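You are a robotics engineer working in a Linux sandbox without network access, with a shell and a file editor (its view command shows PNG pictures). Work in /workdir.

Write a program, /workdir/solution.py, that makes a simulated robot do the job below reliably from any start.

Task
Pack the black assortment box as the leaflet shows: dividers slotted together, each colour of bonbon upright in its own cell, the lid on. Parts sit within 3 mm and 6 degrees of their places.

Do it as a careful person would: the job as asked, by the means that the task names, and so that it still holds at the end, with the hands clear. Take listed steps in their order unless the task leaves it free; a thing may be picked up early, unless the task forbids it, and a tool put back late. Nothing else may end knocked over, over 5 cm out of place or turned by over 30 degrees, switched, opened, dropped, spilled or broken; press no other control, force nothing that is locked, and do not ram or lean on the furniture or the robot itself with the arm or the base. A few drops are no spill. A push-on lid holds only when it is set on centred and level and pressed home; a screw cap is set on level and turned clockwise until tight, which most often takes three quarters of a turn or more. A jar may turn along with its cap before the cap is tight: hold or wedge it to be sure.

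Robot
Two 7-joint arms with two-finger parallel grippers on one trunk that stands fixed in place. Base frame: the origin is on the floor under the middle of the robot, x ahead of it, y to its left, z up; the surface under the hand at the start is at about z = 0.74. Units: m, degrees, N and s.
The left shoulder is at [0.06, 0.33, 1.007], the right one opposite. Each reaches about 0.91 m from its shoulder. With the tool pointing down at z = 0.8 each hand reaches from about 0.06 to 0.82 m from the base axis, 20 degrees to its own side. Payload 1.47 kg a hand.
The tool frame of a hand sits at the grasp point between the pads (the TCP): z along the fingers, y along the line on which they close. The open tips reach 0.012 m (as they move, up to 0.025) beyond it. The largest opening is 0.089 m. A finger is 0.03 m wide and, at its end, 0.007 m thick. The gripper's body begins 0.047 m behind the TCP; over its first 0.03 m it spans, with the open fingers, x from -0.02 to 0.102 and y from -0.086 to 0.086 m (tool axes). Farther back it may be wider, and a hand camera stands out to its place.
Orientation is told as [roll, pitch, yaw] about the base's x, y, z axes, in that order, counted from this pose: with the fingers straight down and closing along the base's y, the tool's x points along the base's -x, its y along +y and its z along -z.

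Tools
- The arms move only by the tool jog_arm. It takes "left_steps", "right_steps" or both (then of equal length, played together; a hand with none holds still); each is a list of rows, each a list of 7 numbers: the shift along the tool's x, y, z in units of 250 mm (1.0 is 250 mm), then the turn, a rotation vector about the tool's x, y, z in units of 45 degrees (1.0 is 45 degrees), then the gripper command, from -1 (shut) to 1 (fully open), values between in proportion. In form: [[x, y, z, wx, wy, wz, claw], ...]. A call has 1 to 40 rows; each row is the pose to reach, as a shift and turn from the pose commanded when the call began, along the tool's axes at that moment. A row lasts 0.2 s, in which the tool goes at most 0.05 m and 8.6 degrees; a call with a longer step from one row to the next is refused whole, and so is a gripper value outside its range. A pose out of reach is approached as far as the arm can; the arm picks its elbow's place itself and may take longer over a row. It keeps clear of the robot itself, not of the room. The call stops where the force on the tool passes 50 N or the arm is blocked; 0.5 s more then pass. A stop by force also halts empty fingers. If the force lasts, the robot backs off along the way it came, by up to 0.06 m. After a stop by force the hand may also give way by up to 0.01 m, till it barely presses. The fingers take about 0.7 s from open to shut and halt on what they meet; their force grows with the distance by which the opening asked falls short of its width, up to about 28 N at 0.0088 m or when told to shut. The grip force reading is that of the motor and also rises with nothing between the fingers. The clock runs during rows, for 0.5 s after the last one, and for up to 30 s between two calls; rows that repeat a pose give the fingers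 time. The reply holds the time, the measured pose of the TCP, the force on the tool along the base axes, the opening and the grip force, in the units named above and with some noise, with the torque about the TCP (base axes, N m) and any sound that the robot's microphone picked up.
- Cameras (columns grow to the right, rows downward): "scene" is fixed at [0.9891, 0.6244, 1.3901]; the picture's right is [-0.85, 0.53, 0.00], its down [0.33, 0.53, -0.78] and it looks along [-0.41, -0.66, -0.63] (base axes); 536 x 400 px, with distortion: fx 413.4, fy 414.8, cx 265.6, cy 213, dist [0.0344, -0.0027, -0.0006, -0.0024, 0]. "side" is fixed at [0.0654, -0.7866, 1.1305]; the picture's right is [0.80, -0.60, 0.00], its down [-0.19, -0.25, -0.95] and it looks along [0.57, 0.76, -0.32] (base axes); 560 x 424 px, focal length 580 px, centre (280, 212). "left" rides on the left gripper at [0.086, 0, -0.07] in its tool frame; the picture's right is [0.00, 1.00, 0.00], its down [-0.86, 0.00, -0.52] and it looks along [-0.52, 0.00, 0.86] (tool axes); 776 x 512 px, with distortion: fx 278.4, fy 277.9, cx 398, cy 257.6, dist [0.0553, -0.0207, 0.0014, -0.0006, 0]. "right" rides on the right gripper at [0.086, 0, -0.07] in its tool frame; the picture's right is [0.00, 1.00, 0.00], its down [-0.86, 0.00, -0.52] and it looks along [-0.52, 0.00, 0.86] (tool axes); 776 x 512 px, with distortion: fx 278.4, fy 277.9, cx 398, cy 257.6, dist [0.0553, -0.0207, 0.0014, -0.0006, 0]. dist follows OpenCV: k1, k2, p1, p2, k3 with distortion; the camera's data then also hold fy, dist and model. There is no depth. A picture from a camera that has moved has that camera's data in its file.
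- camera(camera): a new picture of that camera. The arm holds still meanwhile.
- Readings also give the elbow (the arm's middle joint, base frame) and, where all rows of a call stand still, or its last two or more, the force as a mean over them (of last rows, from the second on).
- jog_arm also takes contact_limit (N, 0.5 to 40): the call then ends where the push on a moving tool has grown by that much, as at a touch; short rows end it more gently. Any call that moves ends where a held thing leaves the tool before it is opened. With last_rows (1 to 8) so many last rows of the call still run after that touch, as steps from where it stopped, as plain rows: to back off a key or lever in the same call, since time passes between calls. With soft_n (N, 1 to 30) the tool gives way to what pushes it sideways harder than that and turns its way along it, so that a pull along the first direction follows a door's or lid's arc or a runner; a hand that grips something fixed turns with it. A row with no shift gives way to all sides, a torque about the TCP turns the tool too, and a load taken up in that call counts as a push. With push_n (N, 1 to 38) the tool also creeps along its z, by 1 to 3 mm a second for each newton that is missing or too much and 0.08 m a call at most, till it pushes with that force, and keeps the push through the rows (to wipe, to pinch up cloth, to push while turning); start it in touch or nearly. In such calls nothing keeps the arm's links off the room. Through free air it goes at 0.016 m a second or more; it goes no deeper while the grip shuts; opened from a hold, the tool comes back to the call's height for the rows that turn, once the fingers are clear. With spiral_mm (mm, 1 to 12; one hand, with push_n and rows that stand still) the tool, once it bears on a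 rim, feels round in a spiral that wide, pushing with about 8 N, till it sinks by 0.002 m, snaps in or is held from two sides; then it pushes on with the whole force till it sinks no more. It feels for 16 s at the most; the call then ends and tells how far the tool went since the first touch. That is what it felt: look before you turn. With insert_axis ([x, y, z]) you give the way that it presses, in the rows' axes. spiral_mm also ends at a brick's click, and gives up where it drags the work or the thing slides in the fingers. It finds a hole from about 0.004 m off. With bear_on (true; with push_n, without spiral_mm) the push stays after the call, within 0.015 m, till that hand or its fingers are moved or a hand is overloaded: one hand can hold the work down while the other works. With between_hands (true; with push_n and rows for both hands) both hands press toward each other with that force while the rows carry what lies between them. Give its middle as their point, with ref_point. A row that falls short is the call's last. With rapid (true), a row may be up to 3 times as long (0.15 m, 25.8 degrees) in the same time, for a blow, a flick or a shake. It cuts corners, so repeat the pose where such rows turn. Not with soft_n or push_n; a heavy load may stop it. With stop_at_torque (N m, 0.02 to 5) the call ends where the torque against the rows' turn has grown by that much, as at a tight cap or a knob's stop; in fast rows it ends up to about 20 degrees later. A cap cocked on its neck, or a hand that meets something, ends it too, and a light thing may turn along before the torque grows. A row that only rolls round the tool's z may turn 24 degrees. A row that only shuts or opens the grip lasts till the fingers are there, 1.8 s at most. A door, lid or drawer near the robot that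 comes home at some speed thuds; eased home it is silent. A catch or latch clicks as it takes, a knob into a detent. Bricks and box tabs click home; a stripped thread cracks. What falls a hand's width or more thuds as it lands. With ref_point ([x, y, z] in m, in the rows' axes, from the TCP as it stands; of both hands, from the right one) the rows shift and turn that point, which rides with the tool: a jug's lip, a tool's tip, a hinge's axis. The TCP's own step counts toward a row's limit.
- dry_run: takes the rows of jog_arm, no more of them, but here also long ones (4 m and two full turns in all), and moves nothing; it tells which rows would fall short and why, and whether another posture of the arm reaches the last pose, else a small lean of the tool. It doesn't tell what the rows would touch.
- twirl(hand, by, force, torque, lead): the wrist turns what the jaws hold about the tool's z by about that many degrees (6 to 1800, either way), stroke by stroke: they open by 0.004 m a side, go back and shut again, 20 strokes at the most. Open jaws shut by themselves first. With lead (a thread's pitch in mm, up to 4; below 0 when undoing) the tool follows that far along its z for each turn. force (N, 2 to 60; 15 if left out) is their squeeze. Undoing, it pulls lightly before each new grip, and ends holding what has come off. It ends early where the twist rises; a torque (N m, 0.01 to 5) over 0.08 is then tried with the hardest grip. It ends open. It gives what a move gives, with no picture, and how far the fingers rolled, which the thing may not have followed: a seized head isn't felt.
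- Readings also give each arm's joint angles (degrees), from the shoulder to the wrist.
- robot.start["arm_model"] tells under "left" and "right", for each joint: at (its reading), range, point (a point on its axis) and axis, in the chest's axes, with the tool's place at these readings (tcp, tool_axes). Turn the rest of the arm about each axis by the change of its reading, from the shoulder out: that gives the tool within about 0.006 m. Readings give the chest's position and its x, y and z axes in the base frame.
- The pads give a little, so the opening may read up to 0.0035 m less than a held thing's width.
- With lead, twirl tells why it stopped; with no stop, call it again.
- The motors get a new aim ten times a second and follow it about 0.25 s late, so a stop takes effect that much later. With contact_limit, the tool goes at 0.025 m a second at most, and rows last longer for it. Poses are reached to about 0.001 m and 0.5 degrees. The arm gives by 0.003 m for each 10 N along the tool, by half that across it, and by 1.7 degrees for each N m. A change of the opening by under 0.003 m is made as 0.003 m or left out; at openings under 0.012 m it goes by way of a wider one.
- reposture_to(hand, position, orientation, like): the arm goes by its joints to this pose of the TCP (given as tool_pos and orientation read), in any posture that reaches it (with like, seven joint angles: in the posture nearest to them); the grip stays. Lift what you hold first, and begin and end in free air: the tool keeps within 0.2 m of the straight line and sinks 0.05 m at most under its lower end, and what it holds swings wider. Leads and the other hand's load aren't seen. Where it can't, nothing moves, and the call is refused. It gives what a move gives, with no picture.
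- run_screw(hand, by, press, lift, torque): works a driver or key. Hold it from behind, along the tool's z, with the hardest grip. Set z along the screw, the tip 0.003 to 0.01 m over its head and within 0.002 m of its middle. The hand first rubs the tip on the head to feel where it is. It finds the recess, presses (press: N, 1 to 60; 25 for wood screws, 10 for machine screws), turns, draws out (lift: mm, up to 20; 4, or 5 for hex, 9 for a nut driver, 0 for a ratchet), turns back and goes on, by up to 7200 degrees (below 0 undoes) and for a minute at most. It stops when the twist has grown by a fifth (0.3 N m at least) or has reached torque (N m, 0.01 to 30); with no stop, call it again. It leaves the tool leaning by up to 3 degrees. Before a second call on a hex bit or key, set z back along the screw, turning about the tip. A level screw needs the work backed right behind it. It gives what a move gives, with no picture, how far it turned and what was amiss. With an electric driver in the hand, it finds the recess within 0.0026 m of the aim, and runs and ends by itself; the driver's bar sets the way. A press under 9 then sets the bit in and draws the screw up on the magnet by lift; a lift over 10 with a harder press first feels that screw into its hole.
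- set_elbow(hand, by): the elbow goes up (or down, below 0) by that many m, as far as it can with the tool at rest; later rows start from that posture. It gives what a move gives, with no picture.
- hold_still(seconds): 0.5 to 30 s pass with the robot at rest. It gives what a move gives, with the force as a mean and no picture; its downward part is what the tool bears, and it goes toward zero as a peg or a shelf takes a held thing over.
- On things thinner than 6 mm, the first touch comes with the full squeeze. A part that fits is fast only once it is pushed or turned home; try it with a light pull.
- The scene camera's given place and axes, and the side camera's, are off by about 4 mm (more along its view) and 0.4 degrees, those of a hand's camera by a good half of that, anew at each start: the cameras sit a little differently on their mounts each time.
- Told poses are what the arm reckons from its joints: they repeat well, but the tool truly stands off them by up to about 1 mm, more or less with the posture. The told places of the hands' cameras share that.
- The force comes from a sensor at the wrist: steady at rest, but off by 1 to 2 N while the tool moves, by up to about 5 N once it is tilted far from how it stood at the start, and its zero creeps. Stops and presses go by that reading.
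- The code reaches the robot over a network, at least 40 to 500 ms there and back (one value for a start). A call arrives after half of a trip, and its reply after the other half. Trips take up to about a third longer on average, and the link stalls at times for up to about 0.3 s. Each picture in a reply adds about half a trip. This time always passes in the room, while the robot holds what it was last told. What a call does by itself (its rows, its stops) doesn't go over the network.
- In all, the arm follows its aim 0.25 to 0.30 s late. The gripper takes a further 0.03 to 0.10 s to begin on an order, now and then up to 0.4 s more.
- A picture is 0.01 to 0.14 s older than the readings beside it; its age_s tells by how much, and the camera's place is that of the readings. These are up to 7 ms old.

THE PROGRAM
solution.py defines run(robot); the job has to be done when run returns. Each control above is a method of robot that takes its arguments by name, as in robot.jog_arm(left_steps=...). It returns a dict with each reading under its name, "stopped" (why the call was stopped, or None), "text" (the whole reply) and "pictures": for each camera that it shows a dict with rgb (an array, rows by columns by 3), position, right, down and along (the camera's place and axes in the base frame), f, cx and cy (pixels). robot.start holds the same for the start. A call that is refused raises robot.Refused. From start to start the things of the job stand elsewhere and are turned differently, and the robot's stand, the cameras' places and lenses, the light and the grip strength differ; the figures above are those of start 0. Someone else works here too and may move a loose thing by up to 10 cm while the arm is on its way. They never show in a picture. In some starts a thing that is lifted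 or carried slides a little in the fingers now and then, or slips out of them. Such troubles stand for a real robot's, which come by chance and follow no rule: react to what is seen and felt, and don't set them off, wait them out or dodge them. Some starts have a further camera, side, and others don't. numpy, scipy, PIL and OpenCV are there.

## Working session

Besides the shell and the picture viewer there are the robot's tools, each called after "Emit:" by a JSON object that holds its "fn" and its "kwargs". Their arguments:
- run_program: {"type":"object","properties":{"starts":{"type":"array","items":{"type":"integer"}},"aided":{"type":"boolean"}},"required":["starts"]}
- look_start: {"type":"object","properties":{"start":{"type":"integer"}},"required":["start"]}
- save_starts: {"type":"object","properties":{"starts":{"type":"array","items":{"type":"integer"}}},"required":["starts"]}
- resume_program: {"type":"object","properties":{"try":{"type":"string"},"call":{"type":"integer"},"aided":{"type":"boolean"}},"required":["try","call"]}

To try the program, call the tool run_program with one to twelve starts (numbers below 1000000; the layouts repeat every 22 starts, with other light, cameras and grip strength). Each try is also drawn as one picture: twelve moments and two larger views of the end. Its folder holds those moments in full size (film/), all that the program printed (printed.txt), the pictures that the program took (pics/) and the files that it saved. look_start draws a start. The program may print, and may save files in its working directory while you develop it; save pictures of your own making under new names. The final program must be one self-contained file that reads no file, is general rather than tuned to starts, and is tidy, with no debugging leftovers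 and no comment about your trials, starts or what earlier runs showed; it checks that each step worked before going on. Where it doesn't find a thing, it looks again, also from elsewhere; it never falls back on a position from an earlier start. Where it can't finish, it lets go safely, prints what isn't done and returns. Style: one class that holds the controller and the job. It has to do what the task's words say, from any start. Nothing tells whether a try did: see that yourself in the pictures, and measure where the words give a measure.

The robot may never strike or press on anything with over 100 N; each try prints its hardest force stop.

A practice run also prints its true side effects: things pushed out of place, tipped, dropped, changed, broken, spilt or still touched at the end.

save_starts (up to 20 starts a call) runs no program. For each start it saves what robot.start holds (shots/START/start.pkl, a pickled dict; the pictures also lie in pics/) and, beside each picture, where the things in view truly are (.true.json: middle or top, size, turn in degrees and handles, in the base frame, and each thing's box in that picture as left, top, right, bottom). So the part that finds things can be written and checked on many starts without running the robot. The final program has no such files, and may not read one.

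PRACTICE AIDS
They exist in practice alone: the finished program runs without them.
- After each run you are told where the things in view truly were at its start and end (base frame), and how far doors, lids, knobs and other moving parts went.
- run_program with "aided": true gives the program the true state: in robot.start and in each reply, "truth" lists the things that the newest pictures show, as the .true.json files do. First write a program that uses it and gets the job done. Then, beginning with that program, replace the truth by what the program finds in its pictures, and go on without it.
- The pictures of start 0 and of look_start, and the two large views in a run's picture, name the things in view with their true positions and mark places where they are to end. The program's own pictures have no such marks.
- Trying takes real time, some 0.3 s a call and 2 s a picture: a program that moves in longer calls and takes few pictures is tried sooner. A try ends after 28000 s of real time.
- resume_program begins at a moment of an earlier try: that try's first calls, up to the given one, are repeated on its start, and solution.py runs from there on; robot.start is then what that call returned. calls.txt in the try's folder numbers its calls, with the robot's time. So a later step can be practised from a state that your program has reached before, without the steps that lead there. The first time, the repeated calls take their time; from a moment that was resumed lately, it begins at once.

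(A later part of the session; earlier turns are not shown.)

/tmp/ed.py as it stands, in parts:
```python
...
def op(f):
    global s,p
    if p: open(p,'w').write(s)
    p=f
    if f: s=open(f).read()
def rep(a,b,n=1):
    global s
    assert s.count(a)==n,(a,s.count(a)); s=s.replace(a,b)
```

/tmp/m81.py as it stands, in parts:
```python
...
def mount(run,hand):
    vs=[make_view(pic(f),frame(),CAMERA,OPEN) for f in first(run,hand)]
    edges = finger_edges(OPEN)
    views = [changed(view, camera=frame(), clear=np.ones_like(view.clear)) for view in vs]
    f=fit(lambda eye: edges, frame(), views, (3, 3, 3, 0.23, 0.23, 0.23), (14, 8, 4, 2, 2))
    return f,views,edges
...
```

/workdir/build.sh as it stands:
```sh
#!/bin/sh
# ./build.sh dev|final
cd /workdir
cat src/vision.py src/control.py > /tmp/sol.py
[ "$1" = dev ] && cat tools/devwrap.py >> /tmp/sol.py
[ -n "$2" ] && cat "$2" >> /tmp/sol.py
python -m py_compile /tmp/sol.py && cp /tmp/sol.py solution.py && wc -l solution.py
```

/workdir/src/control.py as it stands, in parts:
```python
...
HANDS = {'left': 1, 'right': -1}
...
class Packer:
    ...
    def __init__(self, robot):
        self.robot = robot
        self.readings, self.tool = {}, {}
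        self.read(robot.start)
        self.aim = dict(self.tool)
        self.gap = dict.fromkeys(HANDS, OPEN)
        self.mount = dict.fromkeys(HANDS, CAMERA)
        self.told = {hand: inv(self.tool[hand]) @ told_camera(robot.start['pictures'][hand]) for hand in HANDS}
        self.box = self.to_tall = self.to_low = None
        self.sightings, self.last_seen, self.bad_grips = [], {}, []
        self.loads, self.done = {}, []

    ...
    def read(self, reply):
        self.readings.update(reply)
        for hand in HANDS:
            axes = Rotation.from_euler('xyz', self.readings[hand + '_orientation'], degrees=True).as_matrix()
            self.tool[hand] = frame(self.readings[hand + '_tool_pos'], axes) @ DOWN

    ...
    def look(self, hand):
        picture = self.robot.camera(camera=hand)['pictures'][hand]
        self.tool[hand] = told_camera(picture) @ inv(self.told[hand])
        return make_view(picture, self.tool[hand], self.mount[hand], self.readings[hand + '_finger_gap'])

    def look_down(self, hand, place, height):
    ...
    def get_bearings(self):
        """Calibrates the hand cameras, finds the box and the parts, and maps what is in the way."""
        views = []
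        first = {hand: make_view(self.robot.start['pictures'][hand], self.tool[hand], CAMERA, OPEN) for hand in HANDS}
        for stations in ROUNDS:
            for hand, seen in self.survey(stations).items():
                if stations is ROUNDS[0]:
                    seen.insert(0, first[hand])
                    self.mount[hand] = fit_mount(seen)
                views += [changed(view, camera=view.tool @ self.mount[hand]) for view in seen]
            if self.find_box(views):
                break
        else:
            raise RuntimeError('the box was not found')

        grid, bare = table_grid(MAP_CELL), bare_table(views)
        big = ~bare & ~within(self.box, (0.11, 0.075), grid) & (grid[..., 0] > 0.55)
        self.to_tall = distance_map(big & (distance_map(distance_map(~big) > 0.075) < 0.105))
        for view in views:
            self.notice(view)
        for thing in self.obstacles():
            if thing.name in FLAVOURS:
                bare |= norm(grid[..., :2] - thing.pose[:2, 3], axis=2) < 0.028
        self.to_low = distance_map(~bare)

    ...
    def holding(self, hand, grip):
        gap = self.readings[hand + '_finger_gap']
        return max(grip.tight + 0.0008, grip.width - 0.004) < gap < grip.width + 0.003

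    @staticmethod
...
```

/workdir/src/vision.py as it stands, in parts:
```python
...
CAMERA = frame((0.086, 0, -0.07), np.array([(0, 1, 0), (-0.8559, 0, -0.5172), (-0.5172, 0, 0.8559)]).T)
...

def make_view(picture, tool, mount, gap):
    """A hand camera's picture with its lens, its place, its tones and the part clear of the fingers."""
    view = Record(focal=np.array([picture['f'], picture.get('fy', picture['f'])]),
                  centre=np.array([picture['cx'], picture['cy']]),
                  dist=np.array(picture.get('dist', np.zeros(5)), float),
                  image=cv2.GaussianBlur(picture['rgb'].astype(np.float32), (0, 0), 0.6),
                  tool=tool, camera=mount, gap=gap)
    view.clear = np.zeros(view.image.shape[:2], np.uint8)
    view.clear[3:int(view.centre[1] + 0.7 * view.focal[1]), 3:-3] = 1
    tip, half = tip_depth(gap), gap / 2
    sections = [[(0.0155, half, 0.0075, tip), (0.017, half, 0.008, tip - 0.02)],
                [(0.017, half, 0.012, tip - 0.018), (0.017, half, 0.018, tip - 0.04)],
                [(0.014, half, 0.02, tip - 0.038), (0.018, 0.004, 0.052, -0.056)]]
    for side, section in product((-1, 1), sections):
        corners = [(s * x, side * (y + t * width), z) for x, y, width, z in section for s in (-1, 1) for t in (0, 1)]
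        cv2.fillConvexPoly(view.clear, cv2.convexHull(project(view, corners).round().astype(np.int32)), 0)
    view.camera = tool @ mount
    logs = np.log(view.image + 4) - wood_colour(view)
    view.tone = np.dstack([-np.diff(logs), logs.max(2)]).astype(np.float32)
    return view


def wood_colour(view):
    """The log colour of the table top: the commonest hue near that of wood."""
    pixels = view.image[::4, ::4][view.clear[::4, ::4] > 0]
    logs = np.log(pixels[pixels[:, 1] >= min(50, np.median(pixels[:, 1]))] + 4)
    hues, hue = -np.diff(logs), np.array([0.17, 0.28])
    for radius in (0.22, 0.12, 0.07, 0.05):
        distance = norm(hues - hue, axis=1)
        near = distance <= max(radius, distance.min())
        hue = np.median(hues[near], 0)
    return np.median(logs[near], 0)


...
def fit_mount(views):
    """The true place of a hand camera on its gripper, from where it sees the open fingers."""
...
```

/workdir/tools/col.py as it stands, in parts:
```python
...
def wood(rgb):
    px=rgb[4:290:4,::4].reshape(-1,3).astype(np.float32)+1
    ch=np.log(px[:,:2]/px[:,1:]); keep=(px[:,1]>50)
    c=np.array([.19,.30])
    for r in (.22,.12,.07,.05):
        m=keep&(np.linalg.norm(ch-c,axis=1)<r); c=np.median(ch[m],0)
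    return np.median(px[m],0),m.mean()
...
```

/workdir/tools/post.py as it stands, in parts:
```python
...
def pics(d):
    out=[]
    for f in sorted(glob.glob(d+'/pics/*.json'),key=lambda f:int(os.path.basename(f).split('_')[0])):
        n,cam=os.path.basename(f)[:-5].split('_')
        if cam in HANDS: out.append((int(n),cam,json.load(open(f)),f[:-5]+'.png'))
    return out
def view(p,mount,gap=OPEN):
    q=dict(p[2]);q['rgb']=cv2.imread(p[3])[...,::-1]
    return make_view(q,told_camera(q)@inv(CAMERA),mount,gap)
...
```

```bash
cd /workdir && python3 - <<'E'
exec(open('tools/ed.py').read())
op('src/vision.py')
rep('''def make_view(picture, tool, mount, gap):''','''def make_view(picture, tool, mount, gap, wood=None):''')
rep('''    logs = np.log(view.image + 4) - wood_colour(view)
    view.tone = np.dstack([-np.diff(logs), logs.max(2)]).astype(np.float32)
''','''    view.wood = wood_colour(view, wood)
    logs = np.log(view.image + 4) - view.wood
    view.tone = np.dstack([-np.diff(logs), logs.max(2)]).astype(np.float32)
''')
rep('''def wood_colour(view):
    """The log colour of the table top: the commonest hue near that of wood."""
''','''def wood_colour(view, known):
    """The log colour of the table top: the commonest hue near that of wood, or near what this camera made of it."""
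''')
rep('''    hues, hue = -np.diff(logs), np.array([0.17, 0.28])
    for radius in (0.22, 0.12, 0.07, 0.05):
''','''    hues, hue = -np.diff(logs), np.array([0.17, 0.28]) if known is None else -np.diff(known)
    for radius in (0.22, 0.12, 0.07, 0.05) if known is None else (0.1, 0.07, 0.05):
''')
op('src/control.py')
rep('''        self.mount = dict.fromkeys(HANDS, CAMERA)
''','''        self.mount, self.wood = dict.fromkeys(HANDS, CAMERA), dict.fromkeys(HANDS)
''')
rep('''        return make_view(picture, self.tool[hand], self.mount[hand], self.readings[hand + '_finger_gap'])
''','''        gap = self.readings[hand + '_finger_gap']
        return make_view(picture, self.tool[hand], self.mount[hand], gap, self.wood[hand])
''')
rep('''                    self.mount[hand] = fit_mount(seen)
''','''                    self.mount[hand] = fit_mount(seen)
                    self.wood[hand] = np.median([view.wood - view.wood[1] for view in seen], 0)
''')
op(None)
E
cat > /tmp/f.py <<'E'
exec(open('/workdir/tools/post.py').read().split("if __name__")[0])
def one(d):
    P=pics(d);out=[];far=0;sv=0
    for h in HANDS:
        Q=[p for p in P if p[1]==h];seen=[view(p,CAMERA) for p in Q[:4]]
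        known=np.median([v.wood-v.wood[1] for v in seen],0)
        sv=max(sv,max(norm(np.diff(v.wood-known)) for v in seen))
        for p in Q[4:]:
            v=view(p,CAMERA,0.04);new=wood_colour(v,known);dd=new-v.wood
            far=max(far,norm(np.diff(new-known)))
            if norm(np.diff(dd))>0.02 or abs(dd[1])>0.08: out.append(f'{p[0]}{h[0]}:old{norm(np.diff(v.wood-known)):.2f}/new{norm(np.diff(new-known)):.2f}/dV{dd[1]:.2f}')
    return f'{d[-3:]} survey spread {sv:.3f} new max dev {far:.3f} changed: '+' '.join(out)
from multiprocessing import Pool
print('\n'.join(Pool(2).map(one,[d for r in ('046','047','051','053') for d in sorted(glob.glob(f'/workdir/runs/{r}_*'))])))
E
timeout 570 python3 /tmp/f.py
```

```text
111 survey spread 0.015 new max dev 0.046 changed: 
112 survey spread 0.023 new max dev 0.048 changed: 
113 survey spread 0.018 new max dev 0.048 changed: 
114 survey spread 0.017 new max dev 0.044 changed: 
115 survey spread 0.018 new max dev 0.046 changed: 
116 survey spread 0.028 new max dev 0.088 changed: 38l:old0.02/new0.03/dV0.02 56l:old0.02/new0.03/dV0.01 105l:old0.03/new0.02/dV-0.00 123l:old0.06/new0.01/dV-0.03
117 survey spread 0.017 new max dev 0.092 changed: 
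118 survey spread 0.024 new max dev 0.053 changed: 
119 survey spread 0.020 new max dev 0.044 changed: 
120 survey spread 0.014 new max dev 0.061 changed: 
121 survey spread 0.033 new max dev 0.085 changed: 40l:old0.02/new0.05/dV0.01 59l:old0.05/new0.04/dV-0.03 88l:old0.05/new0.01/dV0.04 117l:old0.08/new0.01/dV0.07 119l:old0.08/new0.03/dV0.07 137l:old0.00/new0.04/dV0.01 171l:old0.00/new0.03/dV-0.00 113r:old0.07/new0.04/dV-0.02
122 survey spread 0.026 new max dev 0.053 changed: 
123 survey spread 0.013 new max dev 0.072 changed: 
124 survey spread 0.009 new max dev 0.033 changed: 
125 survey spread 0.018 new max dev 0.041 changed: 
126 survey spread 0.026 new max dev 0.029 changed: 
127 survey spread 0.018 new max dev 0.062 changed: 
128 survey spread 0.021 new max dev 0.069 changed: 
129 survey spread 0.038 new max dev 0.064 changed: 
130 survey spread 0.010 new max dev 0.056 changed: 
131 survey spread 0.025 new max dev 0.067 changed: 
132 survey spread 0.024 new max dev 0.040 changed: 
133 survey spread 0.035 new max dev 0.071 changed: 
134 survey spread 0.025 new max dev 0.068 changed: 
135 survey spread 0.019 new max dev 0.086 changed: 59l:old0.06/new0.04/dV-0.00 199r:old0.10/new0.03/dV-0.05
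136 survey spread 0.019 new max dev 0.043 changed: 
137 survey spread 0.017 new max dev 0.091 changed: 141l:old0.08/new0.04/dV0.00 143l:old0.07/new0.03/dV0.00 64r:old0.04/new0.02/dV-0.01 67r:old0.06/new0.04/dV-0.01 75r:old0.10/new0.07/dV-0.01
138 survey spread 0.023 new max dev 0.085 changed: 58l:old0.02/new0.01/dV0.02 63l:old0.02/new0.01/dV0.02
139 survey spread 0.020 new max dev 0.080 changed: 
140 survey spread 0.020 new max dev 0.060 changed: 
141 survey spread 0.013 new max dev 0.071 changed: 
142 survey spread 0.015 new max dev 0.057 changed: 
143 survey spread 0.021 new max dev 0.062 changed: 130l:old0.05/new0.03/dV0.03
144 survey spread 0.026 new max dev 0.053 changed: 
145 survey spread 0.014 new max dev 0.037 changed: 
146 survey spread 0.017 new max dev 0.072 changed: 57l:old0.05/new0.02/dV0.01
147 survey spread 0.021 new max dev 0.055 changed: 146r:old0.23/new0.01/dV-0.11 155r:old0.24/new0.02/dV-0.09 166r:old0.23/new0.01/dV-0.12 200r:old0.23/new0.02/dV-0.14 216r:old0.23/new0.01/dV-0.14
148 survey spread 0.028 new max dev 0.057 changed: 
149 survey spread 0.027 new max dev 0.047 changed: 
150 survey spread 0.018 new max dev 0.050 changed: 
151 survey spread 0.022 new max dev 0.046 changed: 
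152 survey spread 0.020 new max dev 0.044 changed: 
153 survey spread 0.020 new max dev 0.043 changed: 
154 survey spread 0.017 new max dev 0.048 changed: 
159 survey spread 0.021 new max dev 0.068 changed: 
160 survey spread 0.018 new max dev 0.037 changed: 
161 survey spread 0.121 new max dev 0.047 changed: 
162 survey spread 0.022 new max dev 0.058 changed: 
```

```bash
cd /workdir && ./build.sh final && awk 'length>120' solution.py | wc -l && python3 -c "import solution" && diff tools/final_053.py solution.py; wc -l solution.py; grep -n "^class\|^def " solution.py
```

```text
1523 solution.py
0
106c106
< def make_view(picture, tool, mount, gap):
---
> def make_view(picture, tool, mount, gap, wood=None):
123c123,124
<     logs = np.log(view.image + 4) - wood_colour(view)
---
>     view.wood = wood_colour(view, wood)
>     logs = np.log(view.image + 4) - view.wood
128,129c129,130
< def wood_colour(view):
<     """The log colour of the table top: the commonest hue near that of wood."""
---
> def wood_colour(view, known):
>     """The log colour of the table top: the commonest hue near that of wood, or near what this camera made of it."""
132,133c133,134
<     hues, hue = -np.diff(logs), np.array([0.17, 0.28])
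<     for radius in (0.22, 0.12, 0.07, 0.05):
---
>     hues, hue = -np.diff(logs), np.array([0.17, 0.28]) if known is None else -np.diff(known)
>     for radius in (0.22, 0.12, 0.07, 0.05) if known is None else (0.1, 0.07, 0.05):
787c788
<         self.mount = dict.fromkeys(HANDS, CAMERA)
---
>         self.mount, self.wood = dict.fromkeys(HANDS, CAMERA), dict.fromkeys(HANDS)
944c945,946
<         return make_view(picture, self.tool[hand], self.mount[hand], self.readings[hand + '_finger_gap'])
---
>         gap = self.readings[hand + '_finger_gap']
>         return make_view(picture, self.tool[hand], self.mount[hand], gap, self.wood[hand])
977a980
>                     self.wood[hand] = np.median([view.wood - view.wood[1] for view in seen], 0)
1523 solution.py
46:def changed(record, **changes):
52:def frame(place=(0, 0, 0), axes=np.eye(3)):
58:def turn(axis, angle):
62:def apply(pose, points):
66:def unit(vectors):
70:def wrap(angle):
74:def bearing(vector):
78:def lean(pose):
83:def lean_alike(a, b):
87:def apart(a, b):
91:def tip_depth(gap):
101:def told_camera(picture):
106:def make_view(picture, tool, mount, gap, wood=None):
129:def wood_colour(view, known):
141:def project(view, points):
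152:def on_level(view, pixels, height):
160:def sample(image, pixels):
167:def patches(view, mask, height):
182:def table_grid(step):
189:def edges_at(points, tangents, outward, change):
193:def edge(start, end, outward, change, count):
198:def finger_edges(gap):
215:def box_edges(eye):
231:def block_edges(eye, low, high, change, counts):
243:def divider_edges(eye, length, hidden):
251:def lid_edges(eye):
265:def bonbon_edges(eye, flavour, in_cell):
287:def edge_offsets(view, pixels, normals, change, reach):
300:def fit(shape, pose, views, slack, reaches=(6, 4, 2, 2)):
337:def good(fits, share, count):
342:def fit_mount(views):
355:def is_same(a, b, distance=0.022):
359:def fit_thing(name, pose, views, slack, reaches=(5, 3, 2, 2), hidden=0.0):
370:def refine(thing, views, reaches=(4, 3, 2, 2)):
379:def find_boxes(view):
385:def guess_lids(view, lift):
392:def find_lids(view):
397:def find_fallen_lid(views):
406:def is_gold(tone):
410:def find_dividers(view):
421:def gold_image(view, known):
431:def sift_poses(name, places, views, golds):
449:def find_fallen(name, views, known, allowed):
462:def right_way_up(divider, views):
481:def facing_axes(view, places):
488:def tones_round(view, places, offsets):
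493:def likeness(tones, flavour):
506:def match_bonbon(view, place):
536:def find_bonbons(view, allowed, height=0.016):
556:def shifted(bonbon, seen):
561:def has_its_colour(bonbon, view):
565:def cup_for_dome(bonbon, view):
573:def best_stance(bonbon, views):
592:def offset_in_cell(name, seat, view):
601:def find_filled(seats, view):
608:def bare_table(views):
622:def distance_map(taken):
626:def read_map(distances, points):
631:def within(pose, half, points):
636:def distance_to(thing, points):
680:def finger_points(gap):
688:def load_points(load):
694:def pointing(place, yaw, tilt=0.0):
699:def raised(pose, by):
703:def with_tips_at(tool, gap, height):
708:def posture(hand, tool):
715:def nearer_hand(place):
719:def shortfall(value, wanted):
727:def grip_at(tips, wide, tight, width, cost, hands=tuple(HANDS), makeshift=False):
732:def lid_grips():
739:def face_grips(name):
747:def edge_grips(divider):
757:def bonbon_grips(bonbon):
773:def grips_for(thing):
779:class Packer:
1522:def run(robot):
```

```bash
cd /workdir && cp solution.py tools/final_054.py && sed -n 935,1010p solution.py
```

```text
        """Rests the hands; one that is needed next only if its shoulder has got twisted."""
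        for hand in HANDS:
            if hand != but or self.twist_of(hand)[:3].max() > 75:
                self.rest(hand)

    # Looking

    def look(self, hand):
        picture = self.robot.camera(camera=hand)['pictures'][hand]
        self.tool[hand] = told_camera(picture) @ inv(self.told[hand])
        gap = self.readings[hand + '_finger_gap']
        return make_view(picture, self.tool[hand], self.mount[hand], gap, self.wood[hand])

    def look_down(self, hand, place, height):
        """A view from straight over a place on the table, with the hand held as is easiest."""
        def cost(tool):
            return self.strain(hand, tool) + abs(lean(tool) - 165) / 40 - 0.2 * tool[:3, 0] @ self.aim[hand][:3, 0]

        eye = np.array((*place[:2], TABLE + height))
        tools = [pointing((0, 0, 0), yaw, tilt) for yaw in range(0, 360, 30) for tilt in (5, 15, 25)]
        self.park(but=hand)
        self.travel(hand, min((frame(eye - apply(tool, CAMERA[:3, 3])) @ tool for tool in tools), key=cost))
        return self.look(hand)

    def survey(self, stations):
        """The views of both hands from a round of places."""
        views = {hand: [] for hand in HANDS}
        for x, y, z, yaw, tilt in stations:
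            self.jog({hand: self.path(hand, pointing((x, side * y, z), 180 + side * yaw, tilt))
                      for hand, side in HANDS.items()})
            for hand, side in HANDS.items():
                if tilt == 0:
                    self.unwind(hand, (x, side * y, z))
                views[hand].append(self.look(hand))
        return views

    def get_bearings(self):
        """Calibrates the hand cameras, finds the box and the parts, and maps what is in the way."""
        views = []
        first = {hand: make_view(self.robot.start['pictures'][hand], self.tool[hand], CAMERA, OPEN) for hand in HANDS}
        for stations in ROUNDS:
            for hand, seen in self.survey(stations).items():
                if stations is ROUNDS[0]:
                    seen.insert(0, first[hand])
                    self.mount[hand] = fit_mount(seen)
                    self.wood[hand] = np.median([view.wood - view.wood[1] for view in seen], 0)
                views += [changed(view, camera=view.tool @ self.mount[hand]) for view in seen]
            if self.find_box(views):
                break
        else:
            raise RuntimeError('the box was not found')

        grid, bare = table_grid(MAP_CELL), bare_table(views)
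        big = ~bare & ~within(self.box, (0.11, 0.075), grid) & (grid[..., 0] > 0.55)
        self.to_tall = distance_map(big & (distance_map(distance_map(~big) > 0.075) < 0.105))
        for view in views:
            self.notice(view)
        for thing in self.obstacles():
            if thing.name in FLAVOURS:
                bare |= norm(grid[..., :2] - thing.pose[:2, 3], axis=2) < 0.028
        self.to_low = distance_map(~bare)

    def find_box(self, views):
        boxes = good((box for view in views for box in find_boxes(view)), 0, 0)
        if boxes:
            self.box = frame((*boxes[0].pose[:2, 3], TABLE)) @ turn(Z, bearing(boxes[0].pose[:, 0]) % 180 - 180)
        return bool(boxes)

    def refit_box(self, view):
        """The box as this hand sees it from where it stands, or else as it was last seen."""
        box = fit_thing('box', self.box, [view], (2.5, 2.5, 0.8, 0, 0, 0.8), (7, 4, 2, 2))
        if box.share < 0.33 or box.count < 18:
            return Record(pose=self.box, seen=False)
        if box.count >= 100:
            self.box = frame((*box.pose[:2, 3], TABLE), box.pose[:3, :3])
        return Record(pose=box.pose, seen=True)
```

Emit:
{"fn": "run_program", "kwargs": {"starts": [155,156,157,158,163,164,165,166,167,168,169,182]}}

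```text
start 155: the program ran to its end; ended at 415 s after 188 calls; force stops 0; side effects: none; picture: runs/054_start155/film.png
truly, at the start (base frame, m): long divider middle [0.687, 0.258, 0.755], turned -103.0 degrees; short divider middle [0.609, 0.275, 0.755], turned -103.0 degrees; short divider middle [0.648, 0.267, 0.755], turned -103.0 degrees; lemon bonbon middle [0.506, 0.022, 0.753], turned 22.0 degrees; espresso bonbon middle [0.644, -0.179, 0.761], turned 162.0 degrees; cherry bonbon middle [0.451, -0.099, 0.753], turned 120.0 degrees; apricot bonbon middle [0.761, -0.155, 0.753], turned -21.0 degrees; coconut bonbon middle [0.758, 0.052, 0.753], turned -107.0 degrees; lime bonbon middle [0.607, -0.287, 0.761], turned -103.0 degrees; clear gift lid middle [0.835, 0.293, 0.766], turned -64.0 degrees; rose bonbon middle [0.596, -0.189, 0.761], turned -86.0 degrees; marble slab middle [0.629, -0.214, 0.744], turned -86.0 degrees; blueberry bonbon middle [0.661, -0.239, 0.761], turned -86.0 degrees
truly, at the end (base frame, m): long divider middle [0.654, 0.058, 0.757], turned 90.0 degrees; short divider middle [0.655, 0.079, 0.757], turned 0.0 degrees; short divider middle [0.654, 0.037, 0.757], turned 180.0 degrees; lemon bonbon middle [0.674, 0.017, 0.759], turned -41.0 degrees; espresso bonbon middle [0.633, 0.017, 0.759], turned 95.0 degrees; cherry bonbon middle [0.675, 0.1, 0.759], turned 34.0 degrees; apricot bonbon middle [0.634, 0.057, 0.759], turned -22.0 degrees; coconut bonbon middle [0.633, 0.101, 0.759], turned -161.0 degrees; lime bonbon middle [0.676, 0.06, 0.759], turned -73.0 degrees; clear gift lid middle [0.655, 0.058, 0.772], turned -90.0 degrees; divider holder middle [0.648, 0.267, 0.746], turned -102.0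 degrees; rose bonbon middle [0.596, -0.189, 0.761], turned -86.0 degrees; blueberry bonbon middle [0.661, -0.239, 0.761], turned -86.0 degrees; marble slab middle [0.629, -0.214, 0.744], turned -86.0 degrees

start 156: the program ran to its end; ended at 328 s after 182 calls; force stops 0; side effects: none; picture: runs/054_start156/film.png
truly, at the start (base frame, m): long divider middle [0.637, 0.268, 0.755], turned -75.0 degrees; short divider middle [0.559, 0.247, 0.755], turned -75.0 degrees; short divider middle [0.598, 0.258, 0.755], turned -75.0 degrees; lemon bonbon middle [0.471, -0.175, 0.753], turned 144.0 degrees; espresso bonbon middle [0.415, 0.019, 0.753], turned -165.0 degrees; cherry bonbon middle [0.677, -0.39, 0.753], turned -46.0 degrees; apricot bonbon middle [0.69, -0.147, 0.761], turned -61.0 degrees; coconut bonbon middle [0.768, 0.077, 0.753], turned 175.0 degrees; lime bonbon middle [0.739, -0.332, 0.753], turned -60.0 degrees; clear gift lid middle [0.822, 0.342, 0.766], turned -113.0 degrees; rose bonbon middle [0.607, -0.177, 0.761], turned -89.0 degrees; divider holder middle [0.598, 0.258, 0.746], turned -75.0 degrees; marble slab middle [0.638, -0.203, 0.744], turned -89.0 degrees; blueberry bonbon middle [0.669, -0.23, 0.761], turned -89.0 degrees; assortment box middle [0.653, 0.06, 0.751], turned -90.0 degrees
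truly, at the end (base frame, m): long divider middle [0.654, 0.059, 0.757], turned -90.0 degrees; short divider middle [0.654, 0.08, 0.757], turned 0.0 degrees; short divider middle [0.654, 0.038, 0.757], turned 0.0 degrees; lemon bonbon middle [0.675, 0.017, 0.759], turned 175.0 degrees; espresso bonbon middle [0.633, 0.017, 0.759], turned 111.0 degrees; cherry bonbon middle [0.675, 0.102, 0.759], turned 11.0 degrees; apricot bonbon middle [0.633, 0.059, 0.759], turned -30.0 degrees; coconut bonbon middle [0.633, 0.1, 0.759], turned 171.0 degrees; lime bonbon middle [0.675, 0.06, 0.759], turned -28.0 degrees; clear gift lid middle [0.655, 0.059, 0.772], turned -90.0 degrees; divider holder middle [0.598, 0.258, 0.746], turned -75.0 degrees; rose bonbon middle [0.607, -0.177, 0.761], turned -89.0 degrees; blueberry bonbon middle [0.669, -0.23, 0.761], turned -89.0 degrees; marble slab middle [0.638, -0.203, 0.744], turned -89.0 degrees

start 157: the program ran to its end; ended at 369 s after 185 calls; force stops 0; side effects: none; picture: runs/054_start157/film.png
truly, at the start (base frame, m): long divider middle [0.588, 0.276, 0.755], turned -103.0 degrees; short divider middle [0.51, 0.293, 0.755], turned -103.0 degrees; short divider middle [0.549, 0.285, 0.755], turned -103.0 degrees; lemon bonbon middle [0.783, -0.102, 0.753], turned 72.0 degrees; espresso bonbon middle [0.584, -0.09, 0.761], turned 138.0 degrees; cherry bonbon middle [0.672, -0.054, 0.753], turned -100.0 degrees; apricot bonbon middle [0.499, -0.317, 0.753], turned 23.0 degrees; coconut bonbon middle [0.561, -0.218, 0.757], turned -105.0 degrees; lime bonbon middle [0.428, 0.004, 0.753], turned 35.0 degrees; clear gift lid middle [0.804, 0.277, 0.766], turned -112.0 degrees; rose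 bonbon middle [0.602, -0.158, 0.761], turned -90.0 degrees; marble slab middle [0.633, -0.185, 0.744], turned -90.0 degrees; divider holder middle [0.549, 0.285, 0.746], turned -103.0 degrees; blueberry bonbon middle [0.664, -0.212, 0.761], turned -90.0 degrees; assortment box middle [0.653, 0.06, 0.751], turned -90.0 degrees
truly, at the end (base frame, m): long divider middle [0.654, 0.061, 0.757], turned 90.0 degrees; short divider middle [0.654, 0.082, 0.757], turned 0.0 degrees; short divider middle [0.654, 0.04, 0.757], turned -180.0 degrees; lemon bonbon middle [0.675, 0.019, 0.759], turned 105.0 degrees; espresso bonbon middle [0.633, 0.019, 0.759], turned 139.0 degrees; cherry bonbon middle [0.676, 0.103, 0.759], turned -37.0 degrees; apricot bonbon middle [0.633, 0.06, 0.759], turned 164.0 degrees; coconut bonbon middle [0.633, 0.103, 0.759], turned -75.0 degrees; lime bonbon middle [0.675, 0.061, 0.759], turned -175.0 degrees; clear gift lid middle [0.655, 0.061, 0.772], turned -90.0 degrees; divider holder middle [0.549, 0.285, 0.746], turned -103.0 degrees; rose bonbon middle [0.602, -0.158, 0.761], turned -90.0 degrees; blueberry bonbon middle [0.664, -0.212, 0.761], turned -90.0 degrees; marble slab middle [0.633, -0.185, 0.744], turned -90.0 degrees

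start 158: the program ran to its end; ended at 325 s after 164 calls; force stops 0; side effects: none; picture: runs/054_start158/film.png
truly, at the start (base frame, m): long divider middle [0.625, 0.169, 0.755], turned -103.0 degrees; short divider middle [0.547, 0.187, 0.755], turned -103.0 degrees; short divider middle [0.586, 0.178, 0.755], turned -103.0 degrees; lemon bonbon middle [0.717, -0.04, 0.753], turned -49.0 degrees; espresso bonbon middle [0.489, 0.002, 0.753], turned 165.0 degrees; cherry bonbon middle [0.421, -0.117, 0.753], turned -171.0 degrees; apricot bonbon middle [0.436, -0.193, 0.753], turned 14.0 degrees; coconut bonbon middle [0.72, -0.188, 0.753], turned -122.0 degrees; lime bonbon middle [0.611, -0.478, 0.753], turned -111.0 degrees; clear gift lid middle [0.775, 0.239, 0.766], turned -160.0 degrees; divider holder middle [0.586, 0.178, 0.746], turned -103.0 degrees; rose bonbon middle [0.552, -0.258, 0.761], turned -90.0 degrees; assortment box middle [0.603, -0.04, 0.751], turned -90.0 degrees; marble slab middle [0.583, -0.285, 0.744], turned -90.0 degrees; blueberry bonbon middle [0.614, -0.312, 0.761], turned -90.0 degrees
truly, at the end (base frame, m): long divider middle [0.604, -0.039, 0.757], turned -90.0 degrees; short divider middle [0.604, -0.018, 0.757], turned 0.0 degrees; short divider middle [0.604, -0.06, 0.757], turned -180.0 degrees; lemon bonbon middle [0.626, -0.081, 0.759], turned -83.0 degrees; espresso bonbon middle [0.583, -0.081, 0.759], turned -44.0 degrees; cherry bonbon middle [0.626, 0.003, 0.759], turned 136.0 degrees; apricot bonbon middle [0.583, -0.04, 0.759], turned 45.0 degrees; coconut bonbon middle [0.582, 0.003, 0.759], turned 23.0 degrees; lime bonbon middle [0.626, -0.038, 0.759], turned -112.0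 degrees; clear gift lid middle [0.605, -0.039, 0.772], turned 90.0 degrees; rose bonbon middle [0.552, -0.258, 0.761], turned -90.0 degrees; blueberry bonbon middle [0.614, -0.312, 0.761], turned -90.0 degrees; marble slab middle [0.583, -0.285, 0.744], turned -90.0 degrees; divider holder middle [0.585, 0.178, 0.746], turned -103.0 degrees

start 163: the program ran to its end; ended at 338 s after 175 calls; force stops 0; side effects: none; picture: runs/054_start163/film.png
truly, at the start (base frame, m): long divider middle [0.565, 0.235, 0.755], turned -85.0 degrees; short divider middle [0.486, 0.227, 0.755], turned -85.0 degrees; short divider middle [0.525, 0.231, 0.755], turned -85.0 degrees; lemon bonbon middle [0.467, -0.291, 0.753], turned -29.0 degrees; espresso bonbon middle [0.726, -0.37, 0.753], turned -112.0 degrees; cherry bonbon middle [0.492, -0.084, 0.753], turned 40.0 degrees; apricot bonbon middle [0.57, -0.288, 0.761], turned -124.0 degrees; coconut bonbon middle [0.712, -0.295, 0.753], turned -11.0 degrees; lime bonbon middle [0.648, -0.392, 0.753], turned -48.0 degrees; clear gift lid middle [0.732, 0.296, 0.766], turned -116.0 degrees; divider holder middle [0.525, 0.231, 0.746], turned -85.0 degrees; rose bonbon middle [0.572, -0.173, 0.761], turned -86.0 degrees; assortment box middle [0.603, 0.01, 0.751], turned -90.0 degrees; blueberry bonbon middle [0.637, -0.222, 0.761], turned -86.0 degrees; marble slab middle [0.605, -0.197, 0.744], turned -86.0 degrees
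truly, at the end (base frame, m): long divider middle [0.604, 0.009, 0.757], turned -90.0 degrees; short divider middle [0.604, 0.03, 0.757], turned 0.0 degrees; short divider middle [0.604, -0.012, 0.757], turned 0.0 degrees; lemon bonbon middle [0.626, -0.033, 0.759], turned 26.0 degrees; espresso bonbon middle [0.582, -0.033, 0.759], turned -49.0 degrees; cherry bonbon middle [0.625, 0.05, 0.759], turned 129.0 degrees; apricot bonbon middle [0.583, 0.009, 0.759], turned 29.0 degrees; coconut bonbon middle [0.583, 0.05, 0.759], turned -71.0 degrees; lime bonbon middle [0.624, 0.009, 0.759], turned -132.0 degrees; clear gift lid middle [0.604, 0.01, 0.772], turned 90.0 degrees; divider holder middle [0.525, 0.231, 0.746], turned -85.0 degrees; rose bonbon middle [0.572, -0.173, 0.761], turned -86.0 degrees; blueberry bonbon middle [0.637, -0.222, 0.761], turned -86.0 degrees; marble slab middle [0.605, -0.197, 0.744], turned -86.0 degrees

start 164: the program ran to its end; ended at 380 s after 166 calls; force stops 0; side effects: none; picture: runs/054_start164/film.png
truly, at the start (base frame, m): long divider middle [0.577, 0.128, 0.755], turned -77.0 degrees; short divider middle [0.499, 0.11, 0.755], turned -77.0 degrees; short divider middle [0.538, 0.119, 0.755], turned -77.0 degrees; lemon bonbon middle [0.714, -0.261, 0.753], turned -68.0 degrees; espresso bonbon middle [0.455, -0.119, 0.753], turned 135.0 degrees; cherry bonbon middle [0.701, -0.189, 0.753], turned -68.0 degrees; apricot bonbon middle [0.673, -0.326, 0.753], turned 118.0 degrees; coconut bonbon middle [0.624, -0.561, 0.753], turned 118.0 degrees; lime bonbon middle [0.698, -0.456, 0.753], turned -131.0 degrees; clear gift lid middle [0.704, 0.206, 0.766], turned -112.0 degrees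; divider holder middle [0.538, 0.119, 0.746], turned -77.0 degrees; assortment box middle [0.603, -0.09, 0.751], turned -90.0 degrees; rose bonbon middle [0.552, -0.308, 0.761], turned -90.0 degrees; marble slab middle [0.583, -0.335, 0.744], turned -90.0 degrees; blueberry bonbon middle [0.614, -0.362, 0.761], turned -90.0 degrees
truly, at the end (base frame, m): long divider middle [0.604, -0.089, 0.757], turned -90.0 degrees; short divider middle [0.604, -0.068, 0.757], turned 180.0 degrees; short divider middle [0.605, -0.11, 0.757], turned 180.0 degrees; lemon bonbon middle [0.624, -0.131, 0.759], turned -99.0 degrees; espresso bonbon middle [0.583, -0.132, 0.759], turned 136.0 degrees; cherry bonbon middle [0.625, -0.049, 0.759], turned 53.0 degrees; apricot bonbon middle [0.583, -0.09, 0.759], turned 64.0 degrees; coconut bonbon middle [0.583, -0.047, 0.759], turned 57.0 degrees; lime bonbon middle [0.625, -0.089, 0.759], turned 20.0 degrees; clear gift lid middle [0.605, -0.09, 0.772], turned 90.0 degrees; rose bonbon middle [0.552, -0.308, 0.761], turned -90.0 degrees; marble slab middle [0.583, -0.335, 0.744], turned -90.0 degrees; blueberry bonbon middle [0.614, -0.362, 0.761], turned -90.0 degrees; divider holder middle [0.537, 0.118, 0.746], turned -77.0 degrees

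start 165: the program ran to its end; ended at 308 s after 169 calls; force stops 0; side effects: none; picture: runs/054_start165/film.png
truly, at the start (base frame, m): long divider middle [0.643, 0.325, 0.755], turned -75.0 degrees; short divider middle [0.566, 0.303, 0.755], turned -75.0 degrees; short divider middle [0.605, 0.314, 0.755], turned -75.0 degrees; lemon bonbon middle [0.694, -0.149, 0.753], turned -76.0 degrees; espresso bonbon middle [0.693, -0.25, 0.753], turned -50.0 degrees; cherry bonbon middle [0.386, -0.111, 0.753], turned 177.0 degrees; apricot bonbon middle [0.478, 0.115, 0.753], turned 102.0 degrees; coconut bonbon middle [0.373, -0.064, 0.753], turned 12.0 degrees; lime bonbon middle [0.369, 0.094, 0.753], turned 64.0 degrees; clear gift lid middle [0.871, 0.303, 0.766], turned -83.0 degrees; rose bonbon middle [0.552, -0.108, 0.761], turned -90.0 degrees; marble slab middle [0.583, -0.135, 0.744], turned -90.0 degrees; blueberry bonbon middle [0.614, -0.162, 0.761], turned -90.0 degrees; assortment box middle [0.603, 0.11, 0.751], turned -90.0 degrees; divider holder middle [0.605, 0.314, 0.746], turned -75.0 degrees
truly, at the end (base frame, m): long divider middle [0.605, 0.109, 0.757], turned -90.0 degrees; short divider middle [0.605, 0.089, 0.757], turned 0.0 degrees; short divider middle [0.605, 0.131, 0.757], turned 0.0 degrees; lemon bonbon middle [0.625, 0.069, 0.759], turned -68.0 degrees; espresso bonbon middle [0.583, 0.068, 0.759], turned 93.0 degrees; cherry bonbon middle [0.625, 0.151, 0.759], turned 175.0 degrees; apricot bonbon middle [0.583, 0.109, 0.759], turned 134.0 degrees; coconut bonbon middle [0.584, 0.152, 0.759], turned 45.0 degrees; lime bonbon middle [0.624, 0.11, 0.759], turned -145.0 degrees; clear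 gift lid middle [0.605, 0.11, 0.772], turned -90.0 degrees; divider holder middle [0.605, 0.314, 0.746], turned -75.0 degrees; blueberry bonbon middle [0.614, -0.162, 0.761], turned -90.0 degrees; rose bonbon middle [0.552, -0.108, 0.761], turned -90.0 degrees; marble slab middle [0.583, -0.135, 0.744], turned -90.0 degrees

start 166: the program ran to its end; ended at 656 s after 300 calls; force stops 0; side effects: none; picture: runs/054_start166/film.png
truly, at the start (base frame, m): long divider middle [0.579, 0.144, 0.755], turned -79.0 degrees; short divider middle [0.5, 0.13, 0.755], turned -79.0 degrees; short divider middle [0.54, 0.137, 0.755], turned -79.0 degrees; lemon bonbon middle [0.657, -0.474, 0.753], turned -123.0 degrees; espresso bonbon middle [0.734, -0.239, 0.753], turned -59.0 degrees; cherry bonbon middle [0.448, -0.287, 0.753], turned -60.0 degrees; apricot bonbon middle [0.755, -0.046, 0.753], turned -81.0 degrees; coconut bonbon middle [0.491, -0.178, 0.753], turned -162.0 degrees; lime bonbon middle [0.492, -0.086, 0.753], turned -96.0 degrees; clear gift lid middle [0.793, 0.192, 0.766], turned -12.0 degrees; divider holder middle [0.54, 0.137, 0.746], turned -79.0 degrees; rose bonbon middle [0.602, -0.258, 0.761], turned -90.0 degrees; marble slab middle [0.633, -0.285, 0.744], turned -90.0 degrees; blueberry bonbon middle [0.664, -0.312, 0.761], turned -90.0 degrees; assortment box middle [0.653, -0.04, 0.751], turned -90.0 degrees
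truly, at the end (base frame, m): long divider middle [0.654, -0.041, 0.757], turned 90.0 degrees; short divider middle [0.654, -0.02, 0.757], turned 0.0 degrees; short divider middle [0.654, -0.062, 0.757], turned 0.0 degrees; lemon bonbon middle [0.675, -0.083, 0.759], turned 141.0 degrees; espresso bonbon middle [0.632, -0.082, 0.759], turned 5.0 degrees; cherry bonbon middle [0.675, 0.001, 0.759], turned -145.0 degrees; apricot bonbon middle [0.633, -0.041, 0.759], turned -85.0 degrees; coconut bonbon middle [0.634, 0.001, 0.759], turned -160.0 degrees; lime bonbon middle [0.676, -0.041, 0.759], turned -148.0 degrees; clear gift lid middle [0.655, -0.041, 0.772], turned -90.0 degrees; rose bonbon middle [0.602, -0.258, 0.761], turned -90.0 degrees; marble slab middle [0.633, -0.285, 0.744], turned -90.0 degrees; blueberry bonbon middle [0.664, -0.312, 0.761], turned -90.0 degrees; divider holder middle [0.536, 0.136, 0.746], turned -79.0 degrees

start 167: the program ran to its end; ended at 292 s after 155 calls; force stops 0; side effects: none; picture: runs/054_start167/film.png
truly, at the start (base frame, m): long divider middle [0.651, 0.268, 0.755], turned -71.0 degrees; short divider middle [0.575, 0.242, 0.755], turned -71.0 degrees; short divider middle [0.613, 0.255, 0.755], turned -71.0 degrees; lemon bonbon middle [0.702, 0.123, 0.753], turned 107.0 degrees; espresso bonbon middle [0.465, 0.092, 0.753], turned 144.0 degrees; cherry bonbon middle [0.382, -0.331, 0.753], turned -137.0 degrees; apricot bonbon middle [0.572, -0.302, 0.761], turned 76.0 degrees; coconut bonbon middle [0.458, 0.007, 0.753], turned -92.0 degrees; lime bonbon middle [0.717, -0.075, 0.753], turned -135.0 degrees; clear gift lid middle [0.819, 0.223, 0.766], turned 89.0 degrees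; rose bonbon middle [0.582, -0.218, 0.761], turned -97.0 degrees; marble slab middle [0.61, -0.249, 0.744], turned -97.0 degrees; blueberry bonbon middle [0.637, -0.279, 0.761], turned -97.0 degrees; assortment box middle [0.603, 0.01, 0.751], turned -90.0 degrees; divider holder middle [0.613, 0.255, 0.746], turned -71.0 degrees
truly, at the end (base frame, m): long divider middle [0.604, 0.008, 0.757], turned -90.0 degrees; short divider middle [0.604, 0.029, 0.757], turned 0.0 degrees; short divider middle [0.604, -0.013, 0.757], turned 0.0 degrees; lemon bonbon middle [0.625, -0.033, 0.759], turned -18.0 degrees; espresso bonbon middle [0.583, -0.034, 0.759], turned 21.0 degrees; cherry bonbon middle [0.625, 0.05, 0.759], turned -52.0 degrees; apricot bonbon middle [0.583, 0.008, 0.759], turned -139.0 degrees; coconut bonbon middle [0.583, 0.05, 0.759], turned 53.0 degrees; lime bonbon middle [0.625, 0.01, 0.759], turned -136.0 degrees; clear gift lid middle [0.605, 0.008, 0.772], turned 90.0 degrees; blueberry bonbon middle [0.637, -0.279, 0.761], turned -97.0 degrees; rose bonbon middle [0.582, -0.218, 0.761], turned -97.0 degrees; divider holder middle [0.613, 0.255, 0.746], turned -71.0 degrees; marble slab middle [0.61, -0.249, 0.744], turned -97.0 degrees

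start 168: the program ran to its end; ended at 302 s after 159 calls; force stops 0; side effects: none; picture: runs/054_start168/film.png
truly, at the start (base frame, m): long divider middle [0.594, 0.203, 0.755], turned -84.0 degrees; short divider middle [0.515, 0.194, 0.755], turned -84.0 degrees; short divider middle [0.554, 0.198, 0.755], turned -84.0 degrees; lemon bonbon middle [0.457, 0.077, 0.753], turned -11.0 degrees; espresso bonbon middle [0.723, -0.216, 0.753], turned 3.0 degrees; cherry bonbon middle [0.48, -0.35, 0.753], turned 24.0 degrees; apricot bonbon middle [0.54, -0.371, 0.761], turned 7.0 degrees; coconut bonbon middle [0.461, -0.065, 0.753], turned -123.0 degrees; lime bonbon middle [0.452, -0.01, 0.753], turned 119.0 degrees; clear gift lid middle [0.786, 0.178, 0.766], turned 4.0 degrees; rose bonbon middle [0.552, -0.258, 0.761], turned -90.0 degrees; marble slab middle [0.583, -0.285, 0.744], turned -90.0 degrees; blueberry bonbon middle [0.614, -0.312, 0.761], turned -90.0 degrees; assortment box middle [0.603, -0.04, 0.751], turned -90.0 degrees
truly, at the end (base frame, m): long divider middle [0.604, -0.041, 0.757], turned -90.0 degrees; short divider middle [0.604, -0.02, 0.757], turned 0.0 degrees; short divider middle [0.603, -0.063, 0.757], turned 0.0 degrees; lemon bonbon middle [0.625, -0.083, 0.759], turned -71.0 degrees; espresso bonbon middle [0.583, -0.084, 0.759], turned -179.0 degrees; cherry bonbon middle [0.625, 0.001, 0.759], turned 25.0 degrees; apricot bonbon middle [0.582, -0.041, 0.759], turned -171.0 degrees; coconut bonbon middle [0.583, 0.0, 0.759], turned 27.0 degrees; lime bonbon middle [0.625, -0.041, 0.759], turned -88.0 degrees; clear gift lid middle [0.605, -0.042, 0.772], turned -90.0 degrees; rose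 bonbon middle [0.552, -0.258, 0.761], turned -90.0 degrees; blueberry bonbon middle [0.614, -0.312, 0.761], turned -90.0 degrees; marble slab middle [0.583, -0.285, 0.744], turned -90.0 degrees; divider holder middle [0.554, 0.198, 0.746], turned -84.0 degrees

start 169: the program ran to its end; ended at 244 s after 139 calls; force stops 0; side effects: none; picture: runs/054_start169/film.png
truly, at the start (base frame, m): long divider middle [0.685, 0.196, 0.755], turned -97.0 degrees; short divider middle [0.606, 0.206, 0.755], turned -97.0 degrees; short divider middle [0.645, 0.201, 0.755], turned -97.0 degrees; lemon bonbon middle [0.545, -0.326, 0.753], turned -24.0 degrees; espresso bonbon middle [0.534, -0.038, 0.753], turned 66.0 degrees; cherry bonbon middle [0.639, -0.184, 0.761], turned 98.0 degrees; apricot bonbon middle [0.537, 0.088, 0.753], turned -147.0 degrees; coconut bonbon middle [0.743, -0.147, 0.753], turned 119.0 degrees; lime bonbon middle [0.738, -0.242, 0.753], turned -64.0 degrees; clear gift lid middle [0.863, 0.163, 0.766], turned -101.0 degrees; rose bonbon middle [0.602, -0.258, 0.761], turned -90.0 degrees; divider holder middle [0.645, 0.201, 0.746], turned -97.0 degrees; marble slab middle [0.633, -0.285, 0.744], turned -90.0 degrees; blueberry bonbon middle [0.664, -0.312, 0.761], turned -90.0 degrees; assortment box middle [0.653, -0.04, 0.751], turned -90.0 degrees
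truly, at the end (base frame, m): long divider middle [0.654, -0.041, 0.757], turned 90.0 degrees; short divider middle [0.654, -0.063, 0.757], turned 180.0 degrees; short divider middle [0.654, -0.02, 0.757], turned 0.0 degrees; lemon bonbon middle [0.545, -0.326, 0.753], turned -24.0 degrees; espresso bonbon middle [0.534, -0.038, 0.753], turned 66.0 degrees; cherry bonbon middle [0.617, -0.103, 0.775], turned 102.0 degrees; apricot bonbon middle [0.537, 0.088, 0.753], turned -147.0 degrees; coconut bonbon middle [0.743, -0.147, 0.753], turned 119.0 degrees; lime bonbon middle [0.738, -0.242, 0.753], turned -64.0 degrees; clear gift lid middle [0.863, 0.163, 0.766], turned -101.0 degrees; rose bonbon middle [0.602, -0.258, 0.761], turned -90.0 degrees; marble slab middle [0.633, -0.285, 0.744], turned -90.0 degrees; blueberry bonbon middle [0.664, -0.312, 0.761], turned -90.0 degrees; divider holder middle [0.642, 0.202, 0.746], turned -97.0 degrees
Stopped: the cherry was not found. Not done: cherry, lime, lemon, coconut, apricot, espresso, lid.

start 182: the program ran to its end; ended at 386 s after 184 calls; force stops 0; side effects: none; picture: runs/054_start182/film.png
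truly, at the start (base frame, m): long divider middle [0.63, 0.314, 0.755], turned -64.0 degrees; short divider middle [0.558, 0.279, 0.755], turned -64.0 degrees; short divider middle [0.594, 0.297, 0.755], turned -64.0 degrees; lemon bonbon middle [0.449, 0.051, 0.753], turned -3.0 degrees; espresso bonbon middle [0.717, -0.012, 0.753], turned 5.0 degrees; cherry bonbon middle [0.486, -0.274, 0.753], turned -96.0 degrees; apricot bonbon middle [0.502, 0.07, 0.753], turned -78.0 degrees; coconut bonbon middle [0.493, -0.127, 0.753], turned -7.0 degrees; lime bonbon middle [0.704, -0.228, 0.753], turned 164.0 degrees; clear gift lid middle [0.843, 0.292, 0.766], turned 168.0 degrees; rose bonbon middle [0.552, -0.108, 0.761], turned -90.0 degrees; marble slab middle [0.583, -0.135, 0.744], turned -90.0 degrees; blueberry bonbon middle [0.614, -0.162, 0.761], turned -90.0 degrees; assortment box middle [0.603, 0.11, 0.751], turned -90.0 degrees; divider holder middle [0.594, 0.297, 0.746], turned -64.0 degrees
truly, at the end (base frame, m): long divider middle [0.604, 0.11, 0.757], turned -90.0 degrees; short divider middle [0.604, 0.089, 0.757], turned 0.0 degrees; short divider middle [0.605, 0.131, 0.757], turned 0.0 degrees; lemon bonbon middle [0.624, 0.068, 0.759], turned -95.0 degrees; espresso bonbon middle [0.582, 0.07, 0.759], turned -27.0 degrees; cherry bonbon middle [0.624, 0.152, 0.759], turned -91.0 degrees; apricot bonbon middle [0.583, 0.111, 0.759], turned -47.0 degrees; coconut bonbon middle [0.584, 0.153, 0.759], turned -94.0 degrees; lime bonbon middle [0.625, 0.111, 0.759], turned -167.0 degrees; clear gift lid middle [0.604, 0.111, 0.772], turned 90.0 degrees; divider holder middle [0.593, 0.296, 0.746], turned -64.0 degrees; blueberry bonbon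 middle [0.614, -0.162, 0.761], turned -90.0 degrees; rose bonbon middle [0.552, -0.108, 0.761], turned -90.0 degrees
```

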